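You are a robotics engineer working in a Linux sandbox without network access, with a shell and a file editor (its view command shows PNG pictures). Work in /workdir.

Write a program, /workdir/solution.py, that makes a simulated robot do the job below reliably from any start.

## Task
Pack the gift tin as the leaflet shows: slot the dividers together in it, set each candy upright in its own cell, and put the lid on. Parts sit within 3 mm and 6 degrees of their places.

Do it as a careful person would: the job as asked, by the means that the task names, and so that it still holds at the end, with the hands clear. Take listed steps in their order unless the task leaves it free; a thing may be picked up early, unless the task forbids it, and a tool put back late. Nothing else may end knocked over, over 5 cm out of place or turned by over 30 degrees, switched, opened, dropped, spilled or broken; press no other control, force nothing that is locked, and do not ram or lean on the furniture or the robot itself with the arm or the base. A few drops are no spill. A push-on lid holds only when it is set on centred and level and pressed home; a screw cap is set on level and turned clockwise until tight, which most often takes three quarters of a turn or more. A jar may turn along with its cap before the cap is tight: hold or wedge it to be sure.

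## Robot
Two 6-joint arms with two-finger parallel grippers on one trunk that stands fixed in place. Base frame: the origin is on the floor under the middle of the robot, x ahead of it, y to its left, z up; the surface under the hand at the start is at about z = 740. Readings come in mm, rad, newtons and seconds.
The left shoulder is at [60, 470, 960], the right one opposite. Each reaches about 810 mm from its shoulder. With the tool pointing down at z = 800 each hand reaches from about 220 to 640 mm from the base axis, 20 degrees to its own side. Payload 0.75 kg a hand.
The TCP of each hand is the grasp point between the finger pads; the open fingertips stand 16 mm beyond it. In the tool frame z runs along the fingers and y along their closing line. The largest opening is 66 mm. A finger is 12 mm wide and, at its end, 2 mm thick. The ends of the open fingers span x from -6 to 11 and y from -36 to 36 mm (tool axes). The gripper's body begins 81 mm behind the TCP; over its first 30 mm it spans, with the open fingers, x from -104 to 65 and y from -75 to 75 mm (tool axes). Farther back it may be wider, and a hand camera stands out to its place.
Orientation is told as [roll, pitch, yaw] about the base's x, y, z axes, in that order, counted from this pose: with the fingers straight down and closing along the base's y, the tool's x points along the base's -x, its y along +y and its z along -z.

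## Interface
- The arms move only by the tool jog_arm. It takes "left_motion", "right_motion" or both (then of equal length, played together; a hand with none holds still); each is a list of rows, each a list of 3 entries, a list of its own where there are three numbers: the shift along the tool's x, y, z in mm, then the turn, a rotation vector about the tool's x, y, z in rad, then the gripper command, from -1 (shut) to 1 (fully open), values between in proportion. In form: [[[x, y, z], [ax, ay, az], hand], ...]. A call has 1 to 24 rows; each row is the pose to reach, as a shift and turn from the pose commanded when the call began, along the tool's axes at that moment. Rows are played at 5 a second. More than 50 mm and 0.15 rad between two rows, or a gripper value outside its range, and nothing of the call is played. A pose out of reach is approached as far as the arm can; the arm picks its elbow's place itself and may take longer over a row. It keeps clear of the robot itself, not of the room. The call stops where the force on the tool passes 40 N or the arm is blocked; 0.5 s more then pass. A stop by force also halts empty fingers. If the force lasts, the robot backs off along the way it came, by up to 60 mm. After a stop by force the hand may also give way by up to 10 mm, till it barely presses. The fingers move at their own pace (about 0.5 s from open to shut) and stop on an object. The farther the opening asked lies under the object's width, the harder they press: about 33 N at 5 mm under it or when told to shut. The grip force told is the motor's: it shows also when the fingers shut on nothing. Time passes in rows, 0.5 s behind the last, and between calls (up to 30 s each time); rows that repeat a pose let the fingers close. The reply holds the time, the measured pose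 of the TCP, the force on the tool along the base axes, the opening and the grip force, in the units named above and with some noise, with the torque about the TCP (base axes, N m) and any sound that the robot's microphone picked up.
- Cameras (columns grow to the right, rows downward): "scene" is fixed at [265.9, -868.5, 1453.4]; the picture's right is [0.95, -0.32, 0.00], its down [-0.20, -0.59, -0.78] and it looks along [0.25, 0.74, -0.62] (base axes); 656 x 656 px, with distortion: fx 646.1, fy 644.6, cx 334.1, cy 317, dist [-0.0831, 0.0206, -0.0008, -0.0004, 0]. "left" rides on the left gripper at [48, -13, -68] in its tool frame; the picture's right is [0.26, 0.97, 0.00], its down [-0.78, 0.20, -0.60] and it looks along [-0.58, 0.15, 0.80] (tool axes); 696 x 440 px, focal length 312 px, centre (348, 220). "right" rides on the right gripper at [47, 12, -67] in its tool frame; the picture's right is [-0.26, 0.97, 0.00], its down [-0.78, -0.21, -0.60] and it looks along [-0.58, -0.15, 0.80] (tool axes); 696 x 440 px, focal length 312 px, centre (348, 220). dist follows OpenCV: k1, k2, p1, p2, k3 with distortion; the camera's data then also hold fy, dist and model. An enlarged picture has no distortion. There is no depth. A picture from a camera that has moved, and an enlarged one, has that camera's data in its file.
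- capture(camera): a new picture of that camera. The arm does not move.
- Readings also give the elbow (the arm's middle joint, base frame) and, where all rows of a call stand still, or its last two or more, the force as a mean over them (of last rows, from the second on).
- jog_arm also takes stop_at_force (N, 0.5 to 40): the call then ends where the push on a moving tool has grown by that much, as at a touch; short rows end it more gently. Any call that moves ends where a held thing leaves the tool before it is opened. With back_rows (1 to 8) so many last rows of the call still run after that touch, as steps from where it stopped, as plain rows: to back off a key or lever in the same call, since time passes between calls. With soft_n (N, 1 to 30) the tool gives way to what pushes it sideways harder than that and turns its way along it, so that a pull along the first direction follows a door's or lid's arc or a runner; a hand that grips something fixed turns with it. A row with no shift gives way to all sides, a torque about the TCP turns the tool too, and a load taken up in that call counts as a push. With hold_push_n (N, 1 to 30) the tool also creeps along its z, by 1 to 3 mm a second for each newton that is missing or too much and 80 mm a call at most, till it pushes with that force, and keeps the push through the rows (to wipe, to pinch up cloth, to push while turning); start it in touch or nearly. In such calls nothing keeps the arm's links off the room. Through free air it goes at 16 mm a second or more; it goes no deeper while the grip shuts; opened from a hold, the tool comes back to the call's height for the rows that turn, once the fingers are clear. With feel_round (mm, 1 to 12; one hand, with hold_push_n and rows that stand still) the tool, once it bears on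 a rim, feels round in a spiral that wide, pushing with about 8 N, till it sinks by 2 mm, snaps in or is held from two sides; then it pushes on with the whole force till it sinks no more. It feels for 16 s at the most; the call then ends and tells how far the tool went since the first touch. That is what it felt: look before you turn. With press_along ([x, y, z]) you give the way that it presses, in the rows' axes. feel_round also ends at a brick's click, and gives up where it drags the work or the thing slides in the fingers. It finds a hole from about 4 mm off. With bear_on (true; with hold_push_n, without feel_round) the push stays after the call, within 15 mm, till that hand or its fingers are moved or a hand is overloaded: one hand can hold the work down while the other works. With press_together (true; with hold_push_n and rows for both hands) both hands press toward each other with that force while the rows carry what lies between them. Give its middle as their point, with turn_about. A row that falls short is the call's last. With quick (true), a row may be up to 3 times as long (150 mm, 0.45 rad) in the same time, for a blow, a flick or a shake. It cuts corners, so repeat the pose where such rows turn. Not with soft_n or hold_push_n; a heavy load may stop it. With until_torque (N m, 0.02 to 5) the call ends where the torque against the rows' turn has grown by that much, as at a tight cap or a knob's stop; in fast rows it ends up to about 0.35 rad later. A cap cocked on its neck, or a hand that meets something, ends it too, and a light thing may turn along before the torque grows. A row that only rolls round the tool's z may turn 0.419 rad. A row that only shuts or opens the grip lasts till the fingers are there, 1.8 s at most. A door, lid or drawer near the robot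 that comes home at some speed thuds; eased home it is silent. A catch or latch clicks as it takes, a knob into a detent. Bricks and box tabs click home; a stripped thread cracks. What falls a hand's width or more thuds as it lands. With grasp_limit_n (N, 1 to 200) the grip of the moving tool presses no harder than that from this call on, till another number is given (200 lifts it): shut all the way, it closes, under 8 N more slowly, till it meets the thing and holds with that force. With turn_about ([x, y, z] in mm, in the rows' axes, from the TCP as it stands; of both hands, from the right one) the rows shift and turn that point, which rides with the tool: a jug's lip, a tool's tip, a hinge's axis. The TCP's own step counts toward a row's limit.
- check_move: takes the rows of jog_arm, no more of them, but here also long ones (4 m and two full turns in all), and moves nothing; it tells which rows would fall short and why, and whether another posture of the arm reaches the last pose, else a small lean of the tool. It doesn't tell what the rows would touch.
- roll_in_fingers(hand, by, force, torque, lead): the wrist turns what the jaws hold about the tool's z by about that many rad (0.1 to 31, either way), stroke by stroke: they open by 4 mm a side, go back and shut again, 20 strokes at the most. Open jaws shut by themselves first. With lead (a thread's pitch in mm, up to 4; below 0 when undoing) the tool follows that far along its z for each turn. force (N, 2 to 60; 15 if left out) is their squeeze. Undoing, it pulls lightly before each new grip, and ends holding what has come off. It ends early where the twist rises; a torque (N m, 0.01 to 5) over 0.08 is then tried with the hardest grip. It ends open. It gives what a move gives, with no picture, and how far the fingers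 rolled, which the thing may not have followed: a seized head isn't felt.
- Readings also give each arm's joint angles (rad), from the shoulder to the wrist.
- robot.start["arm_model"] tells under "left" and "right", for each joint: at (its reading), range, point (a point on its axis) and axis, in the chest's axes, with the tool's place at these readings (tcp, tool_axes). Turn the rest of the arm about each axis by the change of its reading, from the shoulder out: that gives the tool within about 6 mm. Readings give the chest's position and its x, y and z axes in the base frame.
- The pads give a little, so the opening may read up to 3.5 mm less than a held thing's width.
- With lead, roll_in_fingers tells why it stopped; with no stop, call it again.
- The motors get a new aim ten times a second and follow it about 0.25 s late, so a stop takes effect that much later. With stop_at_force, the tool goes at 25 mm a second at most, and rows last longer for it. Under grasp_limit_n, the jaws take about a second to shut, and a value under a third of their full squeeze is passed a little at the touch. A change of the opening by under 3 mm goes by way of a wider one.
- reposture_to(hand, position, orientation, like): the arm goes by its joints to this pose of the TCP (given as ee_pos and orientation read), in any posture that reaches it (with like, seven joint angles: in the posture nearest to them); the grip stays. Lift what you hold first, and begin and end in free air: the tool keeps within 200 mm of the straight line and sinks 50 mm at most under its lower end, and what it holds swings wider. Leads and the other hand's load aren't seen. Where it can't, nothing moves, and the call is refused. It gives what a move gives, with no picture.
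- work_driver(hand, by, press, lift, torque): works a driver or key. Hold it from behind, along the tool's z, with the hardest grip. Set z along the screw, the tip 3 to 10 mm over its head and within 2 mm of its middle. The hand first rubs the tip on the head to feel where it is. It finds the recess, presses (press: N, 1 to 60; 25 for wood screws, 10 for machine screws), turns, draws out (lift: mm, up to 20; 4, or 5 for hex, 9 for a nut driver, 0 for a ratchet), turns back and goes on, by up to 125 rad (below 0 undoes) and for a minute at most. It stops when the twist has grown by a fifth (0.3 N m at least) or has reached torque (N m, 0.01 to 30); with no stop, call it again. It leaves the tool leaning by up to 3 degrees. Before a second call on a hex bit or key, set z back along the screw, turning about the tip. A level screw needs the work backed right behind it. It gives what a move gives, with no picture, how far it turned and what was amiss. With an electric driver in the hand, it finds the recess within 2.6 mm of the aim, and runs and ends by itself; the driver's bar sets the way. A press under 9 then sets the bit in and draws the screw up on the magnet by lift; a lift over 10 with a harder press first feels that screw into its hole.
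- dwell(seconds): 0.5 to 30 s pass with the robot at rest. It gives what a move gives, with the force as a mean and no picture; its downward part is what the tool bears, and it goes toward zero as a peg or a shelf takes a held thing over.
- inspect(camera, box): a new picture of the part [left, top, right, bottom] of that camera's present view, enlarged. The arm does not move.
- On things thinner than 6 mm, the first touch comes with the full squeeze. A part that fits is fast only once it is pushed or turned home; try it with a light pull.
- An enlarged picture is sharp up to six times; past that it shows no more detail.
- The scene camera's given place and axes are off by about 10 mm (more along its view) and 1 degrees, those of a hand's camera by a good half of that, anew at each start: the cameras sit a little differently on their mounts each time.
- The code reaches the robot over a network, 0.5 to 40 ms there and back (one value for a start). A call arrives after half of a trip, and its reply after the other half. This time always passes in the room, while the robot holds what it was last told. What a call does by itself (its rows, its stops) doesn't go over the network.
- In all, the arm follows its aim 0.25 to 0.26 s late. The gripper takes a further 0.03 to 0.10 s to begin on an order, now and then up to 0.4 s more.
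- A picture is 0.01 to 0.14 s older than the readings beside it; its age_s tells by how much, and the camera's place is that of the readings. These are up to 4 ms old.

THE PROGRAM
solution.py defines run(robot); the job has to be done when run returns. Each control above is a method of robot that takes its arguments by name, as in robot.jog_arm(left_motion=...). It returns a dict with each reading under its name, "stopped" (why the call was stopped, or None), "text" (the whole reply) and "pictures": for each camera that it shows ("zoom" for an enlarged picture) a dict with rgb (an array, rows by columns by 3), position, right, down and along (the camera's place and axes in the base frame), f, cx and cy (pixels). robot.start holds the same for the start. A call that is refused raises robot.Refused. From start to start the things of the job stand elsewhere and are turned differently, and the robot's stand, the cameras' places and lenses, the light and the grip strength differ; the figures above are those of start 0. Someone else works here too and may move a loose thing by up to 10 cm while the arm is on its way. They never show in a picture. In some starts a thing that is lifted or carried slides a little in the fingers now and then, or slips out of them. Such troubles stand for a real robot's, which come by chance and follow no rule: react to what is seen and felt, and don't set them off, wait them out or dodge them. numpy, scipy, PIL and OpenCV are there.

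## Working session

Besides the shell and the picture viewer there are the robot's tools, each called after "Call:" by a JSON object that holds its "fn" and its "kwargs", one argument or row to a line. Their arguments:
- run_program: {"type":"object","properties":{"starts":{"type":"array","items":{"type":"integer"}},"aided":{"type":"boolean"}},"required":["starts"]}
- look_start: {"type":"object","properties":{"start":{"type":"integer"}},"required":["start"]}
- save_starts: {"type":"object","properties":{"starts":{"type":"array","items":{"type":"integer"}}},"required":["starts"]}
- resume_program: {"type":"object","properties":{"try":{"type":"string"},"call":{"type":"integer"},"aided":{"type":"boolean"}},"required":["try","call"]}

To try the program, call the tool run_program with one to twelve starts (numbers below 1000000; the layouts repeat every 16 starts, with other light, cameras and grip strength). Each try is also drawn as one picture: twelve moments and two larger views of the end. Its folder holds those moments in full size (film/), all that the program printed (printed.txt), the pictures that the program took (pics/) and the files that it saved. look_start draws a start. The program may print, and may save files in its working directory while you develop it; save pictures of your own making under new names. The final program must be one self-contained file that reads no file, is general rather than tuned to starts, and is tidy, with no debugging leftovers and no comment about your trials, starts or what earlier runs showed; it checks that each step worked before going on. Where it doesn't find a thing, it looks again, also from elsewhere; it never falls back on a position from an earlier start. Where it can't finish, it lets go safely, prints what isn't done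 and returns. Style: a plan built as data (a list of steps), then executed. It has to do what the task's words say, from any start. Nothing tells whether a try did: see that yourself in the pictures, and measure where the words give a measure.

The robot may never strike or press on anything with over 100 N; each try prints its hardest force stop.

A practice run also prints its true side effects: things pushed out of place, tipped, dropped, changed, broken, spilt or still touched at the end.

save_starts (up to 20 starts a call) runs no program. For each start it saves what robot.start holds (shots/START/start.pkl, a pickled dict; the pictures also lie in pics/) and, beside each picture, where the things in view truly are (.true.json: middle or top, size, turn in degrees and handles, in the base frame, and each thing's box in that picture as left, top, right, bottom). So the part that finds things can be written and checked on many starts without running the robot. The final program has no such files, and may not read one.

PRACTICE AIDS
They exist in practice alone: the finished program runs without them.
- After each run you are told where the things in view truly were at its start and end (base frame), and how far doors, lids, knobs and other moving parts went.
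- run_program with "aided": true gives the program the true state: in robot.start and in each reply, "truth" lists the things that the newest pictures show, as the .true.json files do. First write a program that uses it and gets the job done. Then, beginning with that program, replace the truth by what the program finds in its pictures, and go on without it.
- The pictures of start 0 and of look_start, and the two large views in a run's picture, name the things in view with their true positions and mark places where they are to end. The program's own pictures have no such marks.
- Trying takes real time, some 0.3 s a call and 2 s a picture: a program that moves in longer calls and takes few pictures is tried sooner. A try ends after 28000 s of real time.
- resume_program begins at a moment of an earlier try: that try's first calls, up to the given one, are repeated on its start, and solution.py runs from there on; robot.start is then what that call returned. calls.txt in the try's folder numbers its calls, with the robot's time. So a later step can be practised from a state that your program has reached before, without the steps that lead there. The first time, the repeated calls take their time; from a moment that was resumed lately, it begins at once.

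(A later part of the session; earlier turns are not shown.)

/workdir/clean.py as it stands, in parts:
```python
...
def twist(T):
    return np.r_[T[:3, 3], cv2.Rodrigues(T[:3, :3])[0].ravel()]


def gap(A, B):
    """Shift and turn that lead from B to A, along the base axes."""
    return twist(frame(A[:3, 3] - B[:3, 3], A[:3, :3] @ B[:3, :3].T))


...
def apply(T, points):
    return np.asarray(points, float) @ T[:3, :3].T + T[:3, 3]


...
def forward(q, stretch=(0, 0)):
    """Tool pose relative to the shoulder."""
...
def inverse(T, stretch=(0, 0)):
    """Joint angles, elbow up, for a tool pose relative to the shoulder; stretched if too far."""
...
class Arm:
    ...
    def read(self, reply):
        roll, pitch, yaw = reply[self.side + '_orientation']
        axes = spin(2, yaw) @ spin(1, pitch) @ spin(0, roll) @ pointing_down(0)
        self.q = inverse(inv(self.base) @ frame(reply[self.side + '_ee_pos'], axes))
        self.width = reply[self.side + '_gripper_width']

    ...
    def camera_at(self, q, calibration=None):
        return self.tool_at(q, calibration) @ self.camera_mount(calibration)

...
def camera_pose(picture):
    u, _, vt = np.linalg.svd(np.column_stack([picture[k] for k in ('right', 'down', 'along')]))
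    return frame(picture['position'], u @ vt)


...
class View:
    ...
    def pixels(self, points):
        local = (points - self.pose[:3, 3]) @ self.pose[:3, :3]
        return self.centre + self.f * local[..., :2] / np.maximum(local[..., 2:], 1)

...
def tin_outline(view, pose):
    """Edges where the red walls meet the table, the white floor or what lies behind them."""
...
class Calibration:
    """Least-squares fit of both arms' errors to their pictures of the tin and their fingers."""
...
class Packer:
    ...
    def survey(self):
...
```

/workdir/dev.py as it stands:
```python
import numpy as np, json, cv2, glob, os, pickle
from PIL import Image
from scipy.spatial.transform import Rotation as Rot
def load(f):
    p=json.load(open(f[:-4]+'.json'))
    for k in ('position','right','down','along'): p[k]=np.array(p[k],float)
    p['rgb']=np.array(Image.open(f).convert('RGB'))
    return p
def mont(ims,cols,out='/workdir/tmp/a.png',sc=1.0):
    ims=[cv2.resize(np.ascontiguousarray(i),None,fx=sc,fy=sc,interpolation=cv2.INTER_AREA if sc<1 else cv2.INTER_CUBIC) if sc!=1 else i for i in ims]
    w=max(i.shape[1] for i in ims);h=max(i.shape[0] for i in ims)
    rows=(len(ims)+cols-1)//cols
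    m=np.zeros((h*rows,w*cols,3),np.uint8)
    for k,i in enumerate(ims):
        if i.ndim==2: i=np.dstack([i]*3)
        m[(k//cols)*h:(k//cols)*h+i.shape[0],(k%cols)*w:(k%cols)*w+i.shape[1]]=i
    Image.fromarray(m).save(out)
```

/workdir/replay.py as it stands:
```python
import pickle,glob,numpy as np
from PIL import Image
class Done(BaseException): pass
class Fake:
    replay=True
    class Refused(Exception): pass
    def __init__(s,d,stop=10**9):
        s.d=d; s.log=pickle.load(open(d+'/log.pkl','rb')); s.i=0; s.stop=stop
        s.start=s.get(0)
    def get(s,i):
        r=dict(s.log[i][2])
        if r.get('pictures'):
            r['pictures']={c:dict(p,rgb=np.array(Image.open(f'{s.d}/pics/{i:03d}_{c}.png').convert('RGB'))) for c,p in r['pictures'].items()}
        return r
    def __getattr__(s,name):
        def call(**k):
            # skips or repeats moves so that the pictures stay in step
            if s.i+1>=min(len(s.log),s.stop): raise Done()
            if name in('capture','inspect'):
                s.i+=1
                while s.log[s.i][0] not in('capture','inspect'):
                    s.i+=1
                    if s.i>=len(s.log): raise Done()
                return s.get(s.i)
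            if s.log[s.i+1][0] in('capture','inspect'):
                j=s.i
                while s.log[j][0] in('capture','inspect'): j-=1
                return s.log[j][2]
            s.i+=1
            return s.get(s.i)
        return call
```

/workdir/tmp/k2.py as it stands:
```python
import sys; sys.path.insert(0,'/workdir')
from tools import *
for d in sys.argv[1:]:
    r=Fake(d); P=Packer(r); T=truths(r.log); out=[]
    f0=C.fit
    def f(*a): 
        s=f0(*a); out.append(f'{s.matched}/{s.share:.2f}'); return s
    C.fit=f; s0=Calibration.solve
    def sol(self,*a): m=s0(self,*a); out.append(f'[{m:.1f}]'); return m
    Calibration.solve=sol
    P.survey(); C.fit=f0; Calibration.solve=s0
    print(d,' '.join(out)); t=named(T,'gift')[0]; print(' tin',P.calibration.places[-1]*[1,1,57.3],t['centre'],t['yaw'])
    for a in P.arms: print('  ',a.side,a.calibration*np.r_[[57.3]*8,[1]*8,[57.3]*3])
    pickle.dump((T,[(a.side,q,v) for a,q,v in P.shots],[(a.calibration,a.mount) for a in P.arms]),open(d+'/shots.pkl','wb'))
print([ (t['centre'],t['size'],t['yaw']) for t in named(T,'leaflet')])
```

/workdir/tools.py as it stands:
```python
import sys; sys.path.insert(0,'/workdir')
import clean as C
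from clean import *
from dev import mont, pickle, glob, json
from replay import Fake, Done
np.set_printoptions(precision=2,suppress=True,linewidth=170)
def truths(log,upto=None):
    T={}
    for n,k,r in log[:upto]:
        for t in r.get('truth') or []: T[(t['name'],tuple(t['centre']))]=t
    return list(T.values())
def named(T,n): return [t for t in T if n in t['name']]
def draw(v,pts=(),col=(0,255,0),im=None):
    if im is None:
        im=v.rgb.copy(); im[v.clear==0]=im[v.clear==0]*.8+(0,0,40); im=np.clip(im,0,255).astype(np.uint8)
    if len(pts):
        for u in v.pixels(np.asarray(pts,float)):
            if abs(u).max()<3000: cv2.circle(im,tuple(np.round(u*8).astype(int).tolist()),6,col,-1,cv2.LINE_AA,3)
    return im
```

```bash
cd /workdir; rm -rf runs/010_*; python tmp/k2.py runs/011_*; python - <<'E'
import pickle,numpy as np
L=pickle.load(open(f'/workdir/runs/011_start7/log.pkl','rb')); last=None
for i,(n,k,r) in enumerate(L):
    for t in r.get('truth') or []:
        if t['name']=='pecan chocolate' and t['centre'][0]>450 and t['centre']!=last: last=t['centre']; print(i,last,[ (x[2].get('left_ee_pos'),x[2].get('right_ee_pos')) for x in L[max(0,i-3):i+1] if x[0]=='jog_arm'])
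T={}
for s in (0,1,3,7,10,14):
    for n,k,r in pickle.load(open(f'/workdir/runs/011_start{s}/log.pkl','rb')):
        for t in r.get('truth') or []:
            if t['name'] in('leaflet','sign post') : T[s,t['name']]=t
for k,t in T.items(): print(k,t['centre'],t['size'],t['yaw'],t['tilt'],t['foot_top_z'])
E
```

```text
0 [598.0, 1.0, 755.0] []
142 [527.0, -11.0, 755.0] [([337.5, 509.8, 969.7], [545.3, -9.7, 860.3]), ([337.5, 509.8, 969.9], [583.6, -21.6, 818.2])]
143 [521.0, -12.0, 755.0] [([337.5, 509.8, 969.7], [545.3, -9.7, 860.3]), ([337.5, 509.8, 969.9], [583.6, -21.6, 818.2])]
144 [520.0, -13.0, 755.0] [([337.5, 509.8, 969.9], [583.6, -21.6, 818.2])]
(0, 'sign post') [433.0, 552.0, 788.0] [18.0, 18.0, 85.0] -90.0 0 [746.0, 831.0]
(0, 'leaflet') [806.0, -150.0, 873.0] [420.0, 193.0, 265.0] -87.0 0 [740.0, 1005.0]
(1, 'sign post') [433.0, 552.0, 788.0] [18.0, 18.0, 85.0] -90.0 0 [746.0, 831.0]
(1, 'leaflet') [818.0, -211.0, 873.0] [420.0, 193.0, 265.0] -92.0 0 [740.0, 1005.0]
(3, 'leaflet') [810.0, -118.0, 873.0] [420.0, 193.0, 265.0] -92.0 0 [740.0, 1005.0]
(7, 'leaflet') [785.0, 45.0, 873.0] [420.0, 193.0, 265.0] -91.0 0 [740.0, 1005.0]
(7, 'sign post') [517.0, 752.0, 788.0] [18.0, 18.0, 85.0] -90.0 0 [746.0, 831.0]
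(10, 'leaflet') [819.0, -40.0, 873.0] [420.0, 193.0, 265.0] -90.0 0 [740.0, 1005.0]
(14, 'leaflet') [818.0, -32.0, 873.0] [420.0, 193.0, 265.0] -91.0 0 [740.0, 1005.0]Traceback (most recent call last):
  File "/workdir/tmp/k2.py", line 11, in <module>
    P.survey(); C.fit=f0; Calibration.solve=s0
    ~~~~~~~~^^
  File "/workdir/clean.py", line 705, in survey
    shots = self.scan(self.left) + self.scan(self.right)
            ~~~~~~~~~^^^^^^^^^^^
  File "/workdir/clean.py", line 672, in scan
    view = arm.look()
  File "/workdir/clean.py", line 294, in look
    picture = self.robot.capture(camera=self.side)['pictures'][self.side]
              ~~~~~~~~~~~~~~~~~~^^^^^^^^^^^^^^^^^^
  File "/workdir/replay.py", line 24, in call
    return s.get(s.i)
           ~~~~~^^^^^
  File "/workdir/replay.py", line 13, in get
    r['pictures']={c:dict(p,rgb=np.array(Image.open(f'{s.d}/pics/{i:03d}_{c}.png').convert('RGB'))) for c,p in r['pictures'].items()}
                                         ~~~~~~~~~~^^^^^^^^^^^^^^^^^^^^^^^^^^^^^^^
    fp = builtins.open(filename, "rb")
FileNotFoundError: [Errno 2] No such file or directory: 'runs/011_start0/pics/011_left.png'
```

```bash
cd /workdir; ls runs/011_start0/pics | grep png | tr '\n' ' '; ls runs/011_start0; wc -l clean.py
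```

```text
000_left.png 000_right.png 000_scene.png 002_left.png 004_left.png 006_right.png 008_right.png 012_left.png 015_left.png 017_left.png 019_left.png 021_left.png 024_left.png 026_left.png 028_left.png 030_left.png 033_left.png 035_left.png 039_right.png 041_right.png 043_right.png 046_right.png 048_right.png 050_right.png 052_right.png 055_right.png 057_right.png 059_right.png 062_right.png 064_right.png 068_right.png 072_right.png 074_right.png 078_right.png 080_right.png 083_right.png 085_right.png 091_left.png 093_left.png 096_left.png 098_left.png 100_left.png 103_left.png 107_left.png 109_left.png 113_left.png 115_left.png 117_left.png 119_left.png 121_left.png 123_left.png 126_left.png 128_left.png 130_left.png 132_left.png 137_right.png 140_right.png 141_zoom.png 143_right.png 145_right.png 146_zoom.png 149_right.png 151_right.png 152_zoom.png 154_right.png 156_right.png 157_zoom.png 160_right.png 162_right.png 163_zoom.png 165_right.png 167_right.png 168_zoom.png 171_right.png 173_right.png 174_zoom.png 176_right.png 178_right.png 179_zoom.png 182_right.png 184_right.png 185_zoom.png calls.txt
close.pkl
film
film.png
log.pkl
pics
printed.txt
solution.py
718 clean.py
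```

```bash
cd /workdir; python - <<'E'
s=open('/workdir/replay.py').read()
s=s.replace("        s.start=s.get(0)","""        fs=sorted((f for f in glob.glob(d+'/pics/*.png') if not f.split('/')[-1].startswith('000_')),key=lambda f:int(f.split('/')[-1].split('_')[0]))
        s.file=dict(zip([i for i,(n,a,r) in enumerate(s.log) if i and r.get('pictures')],fs))
        s.start=s.get(0)""")
s=s.replace("f'{s.d}/pics/{i:03d}_{c}.png'","s.file[i] if i else f'{s.d}/pics/000_{c}.png'")
open('/workdir/replay.py','w').write(s)
E
python tmp/k2.py runs/011_*; sed -n 8,16p runs/011_start0/calls.txt
```

```text
runs/011_start0 112/0.97 [0.3] 115/0.99 [0.5] 84/0.72 [0.2] 115/0.99 [3.6] 232/0.86 [0.3] 214/0.80 [0.8] 162/0.73 [1.9] 198/0.87 [1.5] 219/0.79 [2.0] 169/0.80 [3.2] 128/0.72 [1.8] 168/0.85 [4.0] 225/0.82 [0.1] 142/0.62 [2.9] 197/0.76 [1.2] 111/0.54 188/0.83 [4.2] 203/0.87 [3.2] 197/0.78 [2.0] 228/0.86 [3.0]
 tin [441.25 -71.7    3.39] [433.0, -62.0, 761.0] -175.0
   left [-0.17  0.82 -0.32 -2.62 -3.71  0.23 -0.15 -0.15 -0.01  1.67  4.72  2.23  1.93 -3.31  2.7   7.82  0.11  0.27  0.32]
   right [  0.1    0.37   0.23  -3.69   0.54  -2.75  -0.    -0.6    0.01  -1.67   2.68   0.43   2.04   1.75  -0.27 -11.56  -0.12  -0.07  -0.26]
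runs/011_start1 52/0.45 66/0.57 [0.2] 109/0.94 [0.2] 114/0.98 [0.3] 225/0.92 [0.7] 232/0.87 [0.7] 211/0.93 [1.1] 227/0.90 [2.5] 213/0.93 [1.1] 203/0.94 [1.9] 172/0.91 [1.9] 206/0.97 [2.2] 143/0.74 [0.3] 125/0.62 [2.7] 237/0.88 [2.1] 184/0.81 [2.8] 172/0.78 [2.5] 164/0.90 [2.8] 237/0.90 [2.5] 179/0.79 [2.2]
 tin [550.28 -92.85   2.87] [548.0, -97.0, 761.0] 2.0
   left [-0.36  0.07 -0.85  2.58  1.13  1.38  0.24 -0.4   0.29 -3.04 -9.92 -1.61 -0.3   1.25 -1.77  1.09  0.6   0.49  0.39]
   right [ 2.24  0.38 -0.04 -6.01 -1.34 -0.98 -0.03 -0.27 -0.29  3.04  1.58 -0.59  0.08 -3.5   0.97  4.13  0.3  -0.23 -0.05]
runs/011_start10 112/0.97 [0.3] 112/0.97 [0.5] 116/1.00 [0.4] 106/0.91 [0.4] 148/0.81 [0.2] 226/0.86 [1.1] 187/0.82 [1.5] 194/0.86 [1.7] 193/0.87 [1.1] 185/0.81 [0.9] 235/0.88 [0.6] 189/0.83 [1.1] 250/0.90 [0.4] 197/0.91 [0.3] 170/0.91 [0.8] 198/0.87 [1.3] 212/0.91 [3.0] 249/0.94 [1.8] 196/0.93 [4.6] 194/0.85 [1.5]
 tin [592.51  81.46  12.93] [594.0, 73.0, 761.0] -168.0
   left [ 0.69  0.89 -0.35  1.18  3.15  0.52 -0.28 -0.11  0.37  1.34  1.59  0.09  0.42  1.93  5.2   5.66  0.76 -0.43 -0.03]
   right [ 1.68  0.78 -0.14 -1.93 -2.27 -0.47 -0.16 -0.   -0.37 -1.34  6.24  0.57  0.18  1.06 -2.85 -3.97  0.77  0.25 -0.25]
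runs/011_start14 108/0.93 [0.3] 113/0.97 [0.5] 72/0.62 [0.2] 109/0.96 [0.5] 226/0.86 [0.1] 181/0.79 [0.6] 182/0.80 [0.6] 177/0.78 [0.5] 231/0.88 [1.1] 182/0.80 [0.8] 178/0.78 [0.7] 224/0.85 [0.6] 226/0.91 [0.4] 202/0.89 [1.4] 208/0.94 [1.0] 213/0.85 [1.6] 216/0.94 [0.7] 199/0.91 [2.8] 181/0.85 [1.6] 229/0.92 [20.2]
 tin [621.25 133.47  89.53] [615.0, 142.0, 761.0] -89.0
   left [ 0.16  0.23 -0.35 -3.83 -3.53 -2.69 -0.1   0.4  -0.08  5.47  4.56 -0.97  2.03 -1.29  0.82  0.68 -0.1   0.39 -0.21]
   right [-0.65  0.9  -0.72  0.61  0.24  2.31 -0.39 -0.05  0.08 -5.47 -0.18 -0.5   1.01  1.58 -6.43  1.48  0.29  0.3   0.29]
runs/011_start3 108/0.94 [0.4] 112/0.99 [0.8] 35/0.30 36/0.31 175/0.87 [0.1] 203/0.89 [0.3] 195/0.76 [0.6] 146/0.88 [1.0] 167/0.92 [0.8] 141/0.82 [0.8] 242/0.92 [2.7] 205/0.88 [2.1] 239/0.83 [0.4] 204/0.89 [1.5] 205/0.92 [0.6] 178/0.79 [1.4] 213/0.95 [1.5] 205/0.93 [1.8] 245/0.93 [2.5] 177/0.94 [1.1]
 tin [529.21   0.21 136.89] [532.0, 3.0, 761.0] 137.0
   left [-0.56  0.05 -0.41  0.15  0.35 -3.99 -0.01  0.15 -0.14  1.86 -0.53  0.67 -0.1  -0.84 -4.    8.3   0.1   0.1   0.37]
   right [-0.31 -0.38  0.07  0.96  0.6   0.23  0.25 -0.08  0.14 -1.86  1.04 -0.41  0.55 -1.45  4.54  4.72  0.19 -0.08 -0.  ]
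runs/011_start7 52/0.45 59/0.51 [0.2] 110/0.95 [0.4] 100/0.86 [0.3] 123/0.58 123/0.57 124/0.58 123/0.59 121/0.58 122/0.59 120/0.58 121/0.58 153/0.54 150/0.53 156/0.55 152/0.54 153/0.53 151/0.53 150/0.52 156/0.54
 tin [560.   180.    90.01] [561.0, 142.0, 761.0] -180.0
   left [ 0.    0.    0.    0.    0.    0.    0.    0.    0.    0.    0.    0.    0.    0.41 -2.93 -4.47  0.06  0.13 -0.4 ]
   right [ 0.    0.    0.    0.    0.    0.    0.    0.    0.    0.    0.    0.    0.    4.51  0.6   4.06  0.11 -0.26  0.31]
[([785.0, 45.0, 873.0], [420.0, 193.0, 265.0], -91.0)]
8 4.6 s capture
9 6.5 s jog_arm
10 10.0 s jog_arm
11 10.1 s capture
12 11.6 s jog_arm
13 11.6 s capture
14 13.1 s jog_arm
15 13.1 s capture
16 14.8 s jog_arm
```

```bash
cd /workdir; cat > tmp/k3.py <<'E'
import sys; sys.path.insert(0,'/workdir')
from tools import *
ims=[]
for d,idx in (('runs/011_start14',(-1,-2)),('runs/011_start0',(11,13,15,16))):
    r=Fake(d); P=Packer(r); out=[]
    f0=C.fit
    def f(views,g,o,*a): 
        s=f0(views,g,o,*a); im=draw(views[0],apply(g,o(views[0],g)[0][0]),(0,0,255)); out.append((draw(views[0],apply(s.pose,o(views[0],s.pose)[0][0]),im=im),twist(inv(g)@s.pose),P.left.q,P.right.q)); return s
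    C.fit=f; P.survey(); C.fit=f0
    for i in idx: ims.append(out[i][0]); print(out[i][1:])
    print([ (n,r_.get('left_ee_pos'),r_.get('pictures',{}).get('left',{}).get('age_s')) for n,k,r_ in r.log[r.i-3:r.i+1]])
mont(ims,2,sc=.9)
E
python tmp/k3.py
```

```text
(array([-1.67, -1.43, -7.09,  0.01, -0.02, -0.  ]), array([-0.6 ,  0.85,  0.48,  0.06,  1.87, -0.02]), array([-0.15, -0.21,  2.1 ,  0.02,  1.25, -0.07]))
(array([-0.34, -1.24, -0.49, -0.  , -0.  ,  0.01]), array([-0.67,  0.54,  1.53,  0.18,  0.62, -0.96]), array([-0.15, -0.21,  2.1 ,  0.02,  1.25, -0.07]))
[('jog_arm', [508.4, 140.0, 862.0], None), ('capture', None, 0.018), ('jog_arm', [516.7, 170.7, 986.7], None), ('capture', None, 0.027)]
(array([ 0.2 , -1.21, -1.38,  0.01, -0.  ,  0.01]), array([ 0.15, -0.21,  2.11, -0.01,  1.25,  0.01]), array([ 0.63,  0.77,  0.65,  0.06,  1.72, -1.87]))
(array([-18.57,   4.  ,   6.21,  -0.01,   0.  ,  -0.02]), array([-1.37,  0.44,  1.56,  0.58,  1.12, -0.72]), array([-0.15, -0.23,  2.13,  0.08,  1.23,  0.04]))
(array([  5.92,  -8.86, -10.85,   0.04,   0.04,   0.03]), array([-0.49,  1.02,  0.5 , -0.45,  1.58,  2.11]), array([-0.15, -0.23,  2.13,  0.08,  1.23,  0.04]))
(array([ 2.34, -0.44,  0.1 , -0.02,  0.02,  0.04]), array([-0.49,  1.02,  0.48, -0.45,  1.58,  2.12]), array([-0.15, -0.23,  2.13,  0.08,  1.23,  0.04]))
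[('jog_arm', [378.2, 122.1, 927.4], None), ('capture', None, 0.081), ('jog_arm', [405.3, 54.7, 989.2], None), ('capture', None, 0.098)]
```

View /workdir/tmp/a.png

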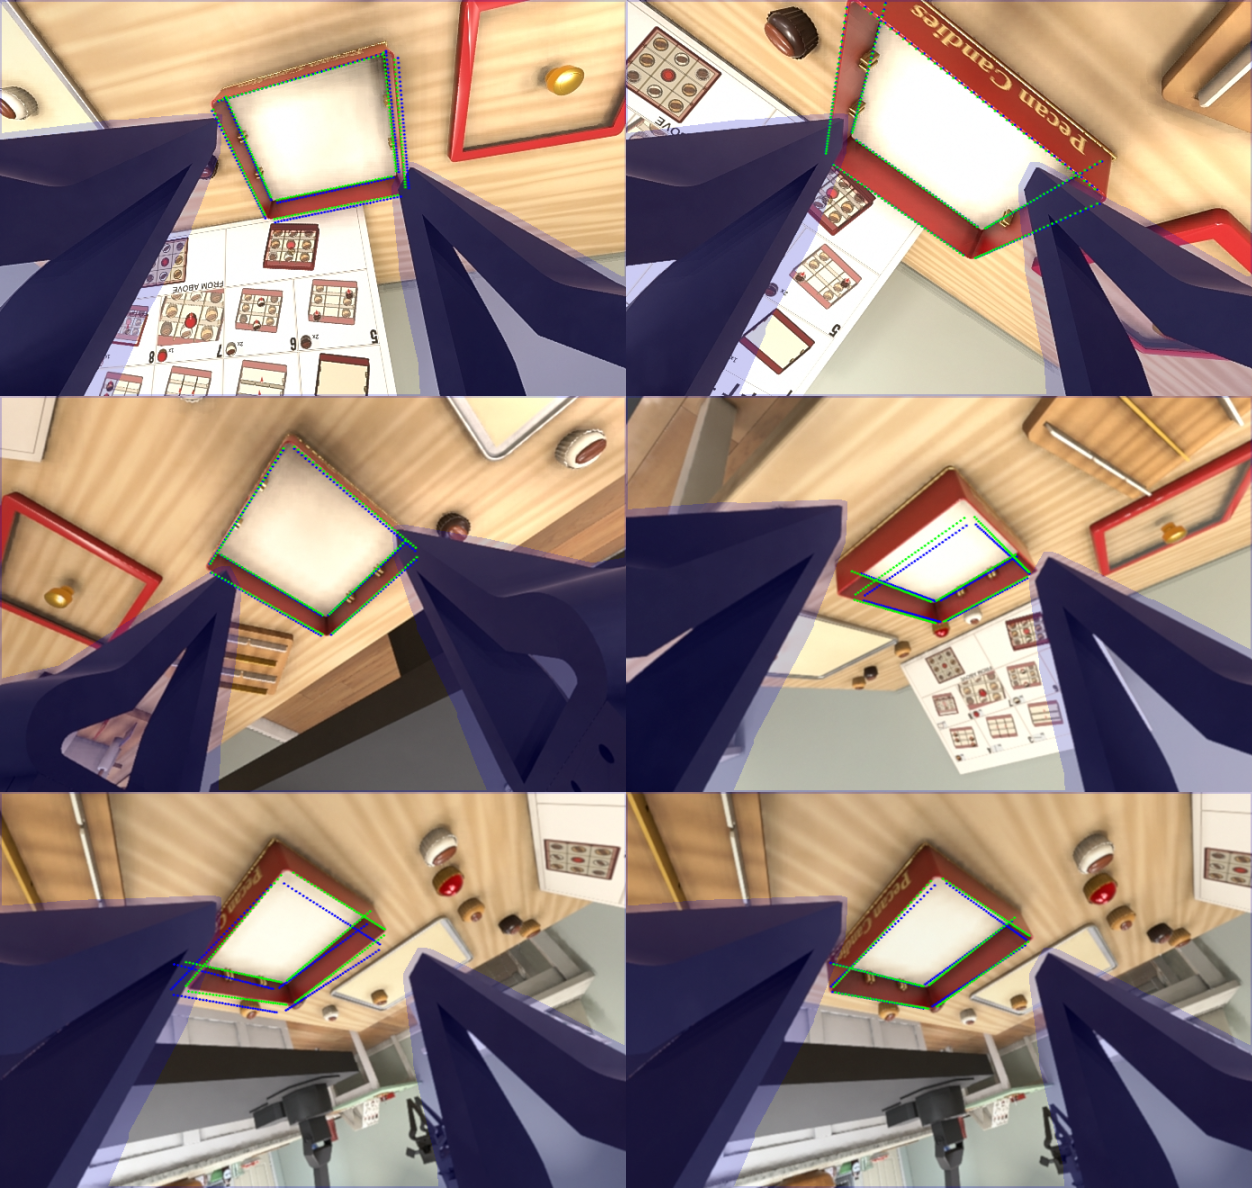

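```bash
cd /workdir; cat > tmp/k3.py <<'E'
import sys; sys.path.insert(0,'/workdir')
from tools import *
ims=[]
for d in ('runs/011_start14','runs/011_start1'):
    r=Fake(d); P=Packer(r); out=[]
    a0=Calibration.add_tin
    def f(s,arm,view,seen): out.append((arm,arm.q,view,seen,inv(view.pose)@seen.pose)); a0(s,arm,view,seen)
    Calibration.add_tin=f; P.survey(); Calibration.add_tin=a0
    for arm,q,v,s,t in out:
        print(arm.side[0],q,twist(inv(P.calibration.tin)@arm.camera_at(q)@t)*[1,1,1,57,57,57],np.sqrt(np.diag(inv(s.information)))*[1,1,1,57,57,57])
    arm,q,v,s,t=out[-1]
    im=cv2.resize(v.rgb.astype(np.uint8),None,fx=4,fy=4,interpolation=cv2.INTER_CUBIC)
    U=v.pixels(apply(s.pose,tin_outline(v,s.pose)[0][0]))*4+1.5
    for u in U: cv2.circle(im,tuple(u.round().astype(int).tolist()),1,(0,255,0),-1)
    c=U.mean(0).astype(int); ims.append(im[max(0,c[1]-420):c[1]+420,max(0,c[0]-480):c[0]+480])
mont(ims[:1],1)
E
python tmp/k3.py
```

```text
r [ 1.01  0.94  0.54 -0.09  1.16  0.97] [ 0.36 -1.02 -0.62 -0.09 -0.36  0.06] [0.26 0.89 0.7  0.2  0.4  0.3 ]
r [ 0.74  0.77  0.96  0.05  0.92 -0.95] [ 0.12  0.21 -0.16 -0.07  0.08  0.01] [1.41 0.74 1.07 0.4  0.22 0.3 ]
r [ 0.73  0.76  0.97  0.06  0.92 -0.98] [-0.08 -0.01  0.23 -0.03  0.07 -0.03] [1.44 0.74 1.09 0.41 0.22 0.31]
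r [ 0.73  0.75  0.98  0.06  0.91 -0.98] [-0.13  0.11  0.37  0.01  0.09 -0.07] [1.43 0.75 1.09 0.41 0.21 0.31]
r [ 0.99  0.93  0.56 -0.09  1.15  0.92] [-0.13 -0.73 -0.67 -0.02 -0.23  0.05] [0.26 0.82 0.68 0.2  0.37 0.27]
r [ 0.73  0.75  0.98  0.07  0.92 -0.99] [-0.19 -0.   -0.07 -0.11  0.05  0.04] [1.38 0.73 1.07 0.39 0.22 0.31]
r [ 0.73  0.75  0.98  0.07  0.92 -0.99] [-0.75  0.31  0.45  0.11  0.04 -0.07] [1.4  0.74 1.06 0.39 0.22 0.31]
r [ 0.98  0.94  0.54 -0.09  1.16  0.91] [ 0.05 -0.43 -0.55 -0.01 -0.21  0.03] [0.3  0.87 0.73 0.2  0.39 0.29]
l [-0.58  0.73  0.7   0.01  1.72 -0.05] [-1.07 -1.32  0.67 -0.56 -0.29 -0.05] [0.26 0.49 0.8  0.31 0.53 0.24]
l [-0.4   0.18  1.95 -0.1   0.56  1.11] [ 0.66  0.59  0.37 -0.06 -0.06  0.3 ] [1.39 1.26 1.23 0.31 0.28 0.3 ]
l [-0.25  0.35  1.63 -0.49  1.08  0.66] [0.36 0.53 0.17 0.27 0.   0.18] [1.2  1.19 1.37 0.37 0.32 0.28]
l [-0.79  0.28  1.73  0.26  0.71 -1.13] [-0.01 -1.47 -0.86 -0.17 -0.11  0.23] [0.25 0.77 0.59 0.2  0.39 0.32]
l [-0.6   0.91  0.69  0.32  1.25  2.55] [-0.14 -0.15  0.06  0.03 -0.08 -0.11] [0.22 0.12 0.28 0.34 0.34 0.14]
l [-0.62  0.39  1.4   0.51  1.01  1.62] [ 0.19  0.8   1.02 -0.28  0.08  0.12] [0.52 0.46 1.04 0.45 0.44 0.25]
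l [-0.67  0.54  1.53  0.18  0.62 -0.96] [-0.28 -1.29 -0.52 -0.14 -0.24  0.31] [0.36 0.68 0.56 0.2  0.4  0.33]
l [-0.6   0.85  0.48  0.06  1.87 -0.02] [ 3.56  3.62 -6.02  0.27 -1.07 -0.16] [0.23 0.47 0.78 0.32 0.52 0.24]
r [ 0.63  0.63  0.84 -0.24  1.3  -2.55] [-0.78  0.01 -1.17  0.14 -0.25  0.22] [0.21 0.3  0.7  0.62 0.58 0.2 ]
r [ 1.08  0.36  1.68 -0.49  1.09  0.84] [ 0.43  0.49 -0.36 -0.14  0.3  -0.13] [0.81 0.22 0.45 0.37 0.19 0.25]
r [ 0.45  0.06  2.08  0.28  0.52 -1.09] [-0.53 -0.84  0.59 -0.15 -0.01 -0.12] [1.02 1.33 1.15 0.26 0.32 0.28]
r [ 0.36  0.66  0.88  0.48  1.72 -0.21] [-0.24 -0.33  0.48  0.46  0.46  0.22] [0.35 0.6  0.98 0.35 0.47 0.24]
r [ 0.87  0.95  0.68 -0.27  1.64  0.27] [ 0.26 -0.03  0.04  0.23  0.03  0.05] [0.34 0.19 0.35 0.38 0.19 0.2 ]
r [ 0.74  0.43  1.72 -0.04  0.52  1.06] [ 0.39 -0.16 -0.14  0.32  0.24  0.01] [0.45 0.23 0.32 0.34 0.17 0.21]
r [ 0.71  0.24  1.61 -0.37  0.93 -1.49] [-0.25 -0.16  1.03  0.25 -0.11  0.07] [1.62 0.96 2.05 0.71 0.86 0.41]
r [ 0.27  0.23  1.76  0.68  1.05 -0.67] [-1.2  -1.2   0.77  0.05  0.36  0.14] [0.81 1.13 1.15 0.29 0.32 0.26]
l [-0.93  0.89  0.52  0.26  1.45  0.8 ] [ 1.31 -3.74 -2.53  1.41 -0.49  0.85] [3.27 5.3  4.43 1.73 1.24 1.21]
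l [-0.61  0.71  0.99 -0.53  1.26  0.41] [ 3.3  -4.39 -3.28  1.28 -0.05 -0.29] [1.91 6.96 2.81 2.   0.98 1.4 ]
l [-1.03  0.57  1.25  0.07  0.81 -1.06] [ 0.21  0.05 -0.55 -0.01  0.32 -0.29] [0.84 0.28 0.68 0.36 0.2  0.23]
l [-0.73  0.43  1.52 -0.15  0.68  0.95] [-0.36  0.94  0.85  0.48  0.06 -0.07] [0.62 1.38 1.01 0.21 0.41 0.37]
l [-1.19  0.78  0.88  0.45  1.3  -0.51] [-0.17 -0.76 -0.07  0.47  0.04  0.8 ] [1.56 0.93 1.11 0.45 0.26 0.48]
l [-0.87  0.96  0.65 -0.03  1.18 -0.05] [-0.59  0.17  1.7   0.1   0.45 -0.25] [0.69 0.63 1.   0.36 0.33 0.17]
l [-0.92  0.77  0.72  0.33  1.21  1.69] [-0.4   0.13 -0.54 -0.38 -0.34  0.29] [0.24 0.41 0.67 0.3  0.5  0.23]
l [-0.73  0.43  1.52 -0.15  0.69  0.96] [-0.16  0.85  0.79  0.45  0.06  0.01] [0.61 1.41 1.02 0.21 0.42 0.36]
```

View /workdir/tmp/a.png

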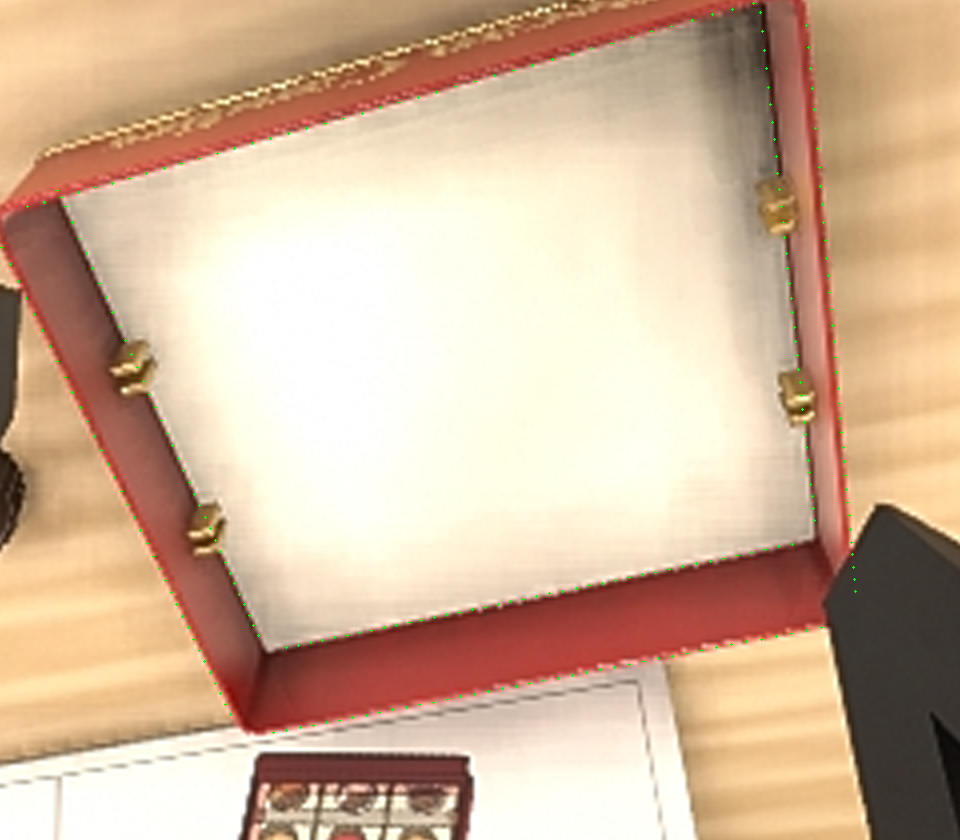

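```bash
cd /workdir; cat > tmp/k4.py <<'E'
import sys; sys.path.insert(0,'/workdir')
from tools import *
for d in ('runs/011_start14','runs/011_start1'):
    r=Fake(d); P=Packer(r); A={a.side:a for a in P.arms}; o=[]
    for i,(n,k,rp) in enumerate(r.log):
        if n=='jog_arm':
            for a in P.arms: a.read(rp)
        if n=='capture':
            a=A[k['camera']]; p=rp['pictures'][a.side]; q=inverse(inv(a.base)@camera_pose(p)@inv(a.mount)); o.append((i,round(norm(gap(forward(q),forward(a.q))[:3]),1),p['age_s']))
    print([x for x in o if x[1]>.5])
r=Fake('runs/011_start14')
for i in range(84,90): print(i,r.log[i][0],r.log[i][2].get('clock'),r.log[i][2].get('left_joint angles'),r.log[i][2].get('left_wrist_force'))
print(r.log[87][2]['text'][-700:])
E
python tmp/k4.py
```

```text
[(13, np.float64(0.6), 0.036), (15, np.float64(0.9), 0.047), (17, np.float64(0.7), 0.016), (19, np.float64(0.9), 0.017), (21, np.float64(0.7), 0.041), (23, np.float64(0.7), 0.042), (27, np.float64(0.7), 0.021), (29, np.float64(1.0), 0.023), (31, np.float64(0.9), 0.034), (40, np.float64(0.8), 0.043), (56, np.float64(0.7), 0.043), (58, np.float64(1.0), 0.022), (60, np.float64(0.8), 0.034), (62, np.float64(0.9), 0.023), (66, np.float64(1.1), 0.029), (68, np.float64(1.2), 0.018), (73, np.float64(0.7), 0.029), (75, np.float64(1.1), 0.018), (77, np.float64(0.6), 0.039), (82, np.float64(1.7), 0.03), (84, np.float64(1.7), 0.036), (88, np.float64(0.8), 0.027), (104, np.float64(0.6), 0.04), (106, np.float64(1.5), 0.033), (108, np.float64(1.7), 0.037), (112, np.float64(0.7), 0.025), (129, np.float64(0.9), 0.017), (132, np.float64(0.7), 0.041), (134, np.float64(1.1), 0.02), (137, np.float64(0.6), 0.046), (144, np.float64(0.7), 0.037), (147, np.float64(0.8), 0.036), (149, np.float64(1.0), 0.024), (152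, np.float64(1.0), 0.013)]
[(15, np.float64(1.0), 0.02), (17, np.float64(0.7), 0.025), (19, np.float64(1.0), 0.031), (21, np.float64(1.0), 0.037), (31, np.float64(0.9), 0.043), (36, np.float64(0.7), 0.041), (38, np.float64(0.9), 0.033), (40, np.float64(1.1), 0.039), (52, np.float64(0.7), 0.045), (54, np.float64(0.6), 0.051), (56, np.float64(1.3), 0.037), (65, np.float64(0.7), 0.028), (69, np.float64(1.2), 0.05), (71, np.float64(0.6), 0.048), (74, np.float64(2.0), 0.049), (76, np.float64(1.1), 0.035), (78, np.float64(0.7), 0.019), (80, np.float64(1.7), 0.042), (82, np.float64(0.9), 0.036), (84, np.float64(1.3), 0.049), (86, np.float64(2.3), 0.041), (88, np.float64(1.8), 0.046), (92, np.float64(0.7), 0.034), (96, np.float64(0.7), 0.038), (106, np.float64(1.4), 0.042), (108, np.float64(1.0), 0.024), (111, np.float64(0.8), 0.03), (118, np.float64(0.6), 0.043), (126, np.float64(0.7), 0.031), (128, np.float64(1.2), 0.046), (133, np.float64(1.1), 0.05), (136, np.float64(0.8), 0.044), (138, np.float64(0.6), 0.029), (141, np.float64(0.8), 0.022), (143, np.float64(0.7), 0.041), (148, np.float64(0.8), 0.041), (151, np.float64(0.7), 0.029), (153, np.float64(0.8), 0.043)]
84 capture None None None
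85 jog_arm 104.7 [0.672, 0.546, 0.0, 1.529, -0.178, 0.621, 0.956] [0.4, -1.3, 2.2]
86 capture None None None
87 jog_arm 107.9 [0.602, 0.859, 0.0, 0.461, -0.061, 1.876, 0.016] [0.8, -0.8, 1.1]
88 capture None None None
89 jog_arm 111.6 [0.527, 0.136, 0.0, 2.059, -0.063, 1.002, 0.784] [3.9, -2.1, -0.3]
.567]
left_wrist_force: [0.8, -0.8, 1.1]
left_wrist_torque: [-0.06, -0.13, 0.0]
left_gripper_width: 66.2
left_grasp_force: 0.1
left_joint angles: [0.602, 0.859, 0.0, 0.461, -0.061, 1.876, 0.016]
left_elbow: [280.7, 321.7, 1108.4]
right_ee_pos: [336.2, -508.7, 972.8]
right_orientation: [0.02, -0.007, -0.084]
right_wrist_force: [1.3, -0.2, -1.0]
right_wrist_torque: [0.02, 0.0, -0.01]
right_gripper_width: 66.3
right_grasp_force: 0.1
right_joint angles: [-0.152, -0.22, 0.0, 2.107, 0.019, 1.25, -0.077]
right_elbow: [53.9, -468.8, 1266.2]
left joints allow a turn about the tool's z of: [2.967, -2.967]
chest position: [0.1, 0.1, 960.1]
chest axes: [[1.0, 0.0, 0.0], [0.0, 1.0, 0.0], [0.0, 0.0, 1.0]]
```

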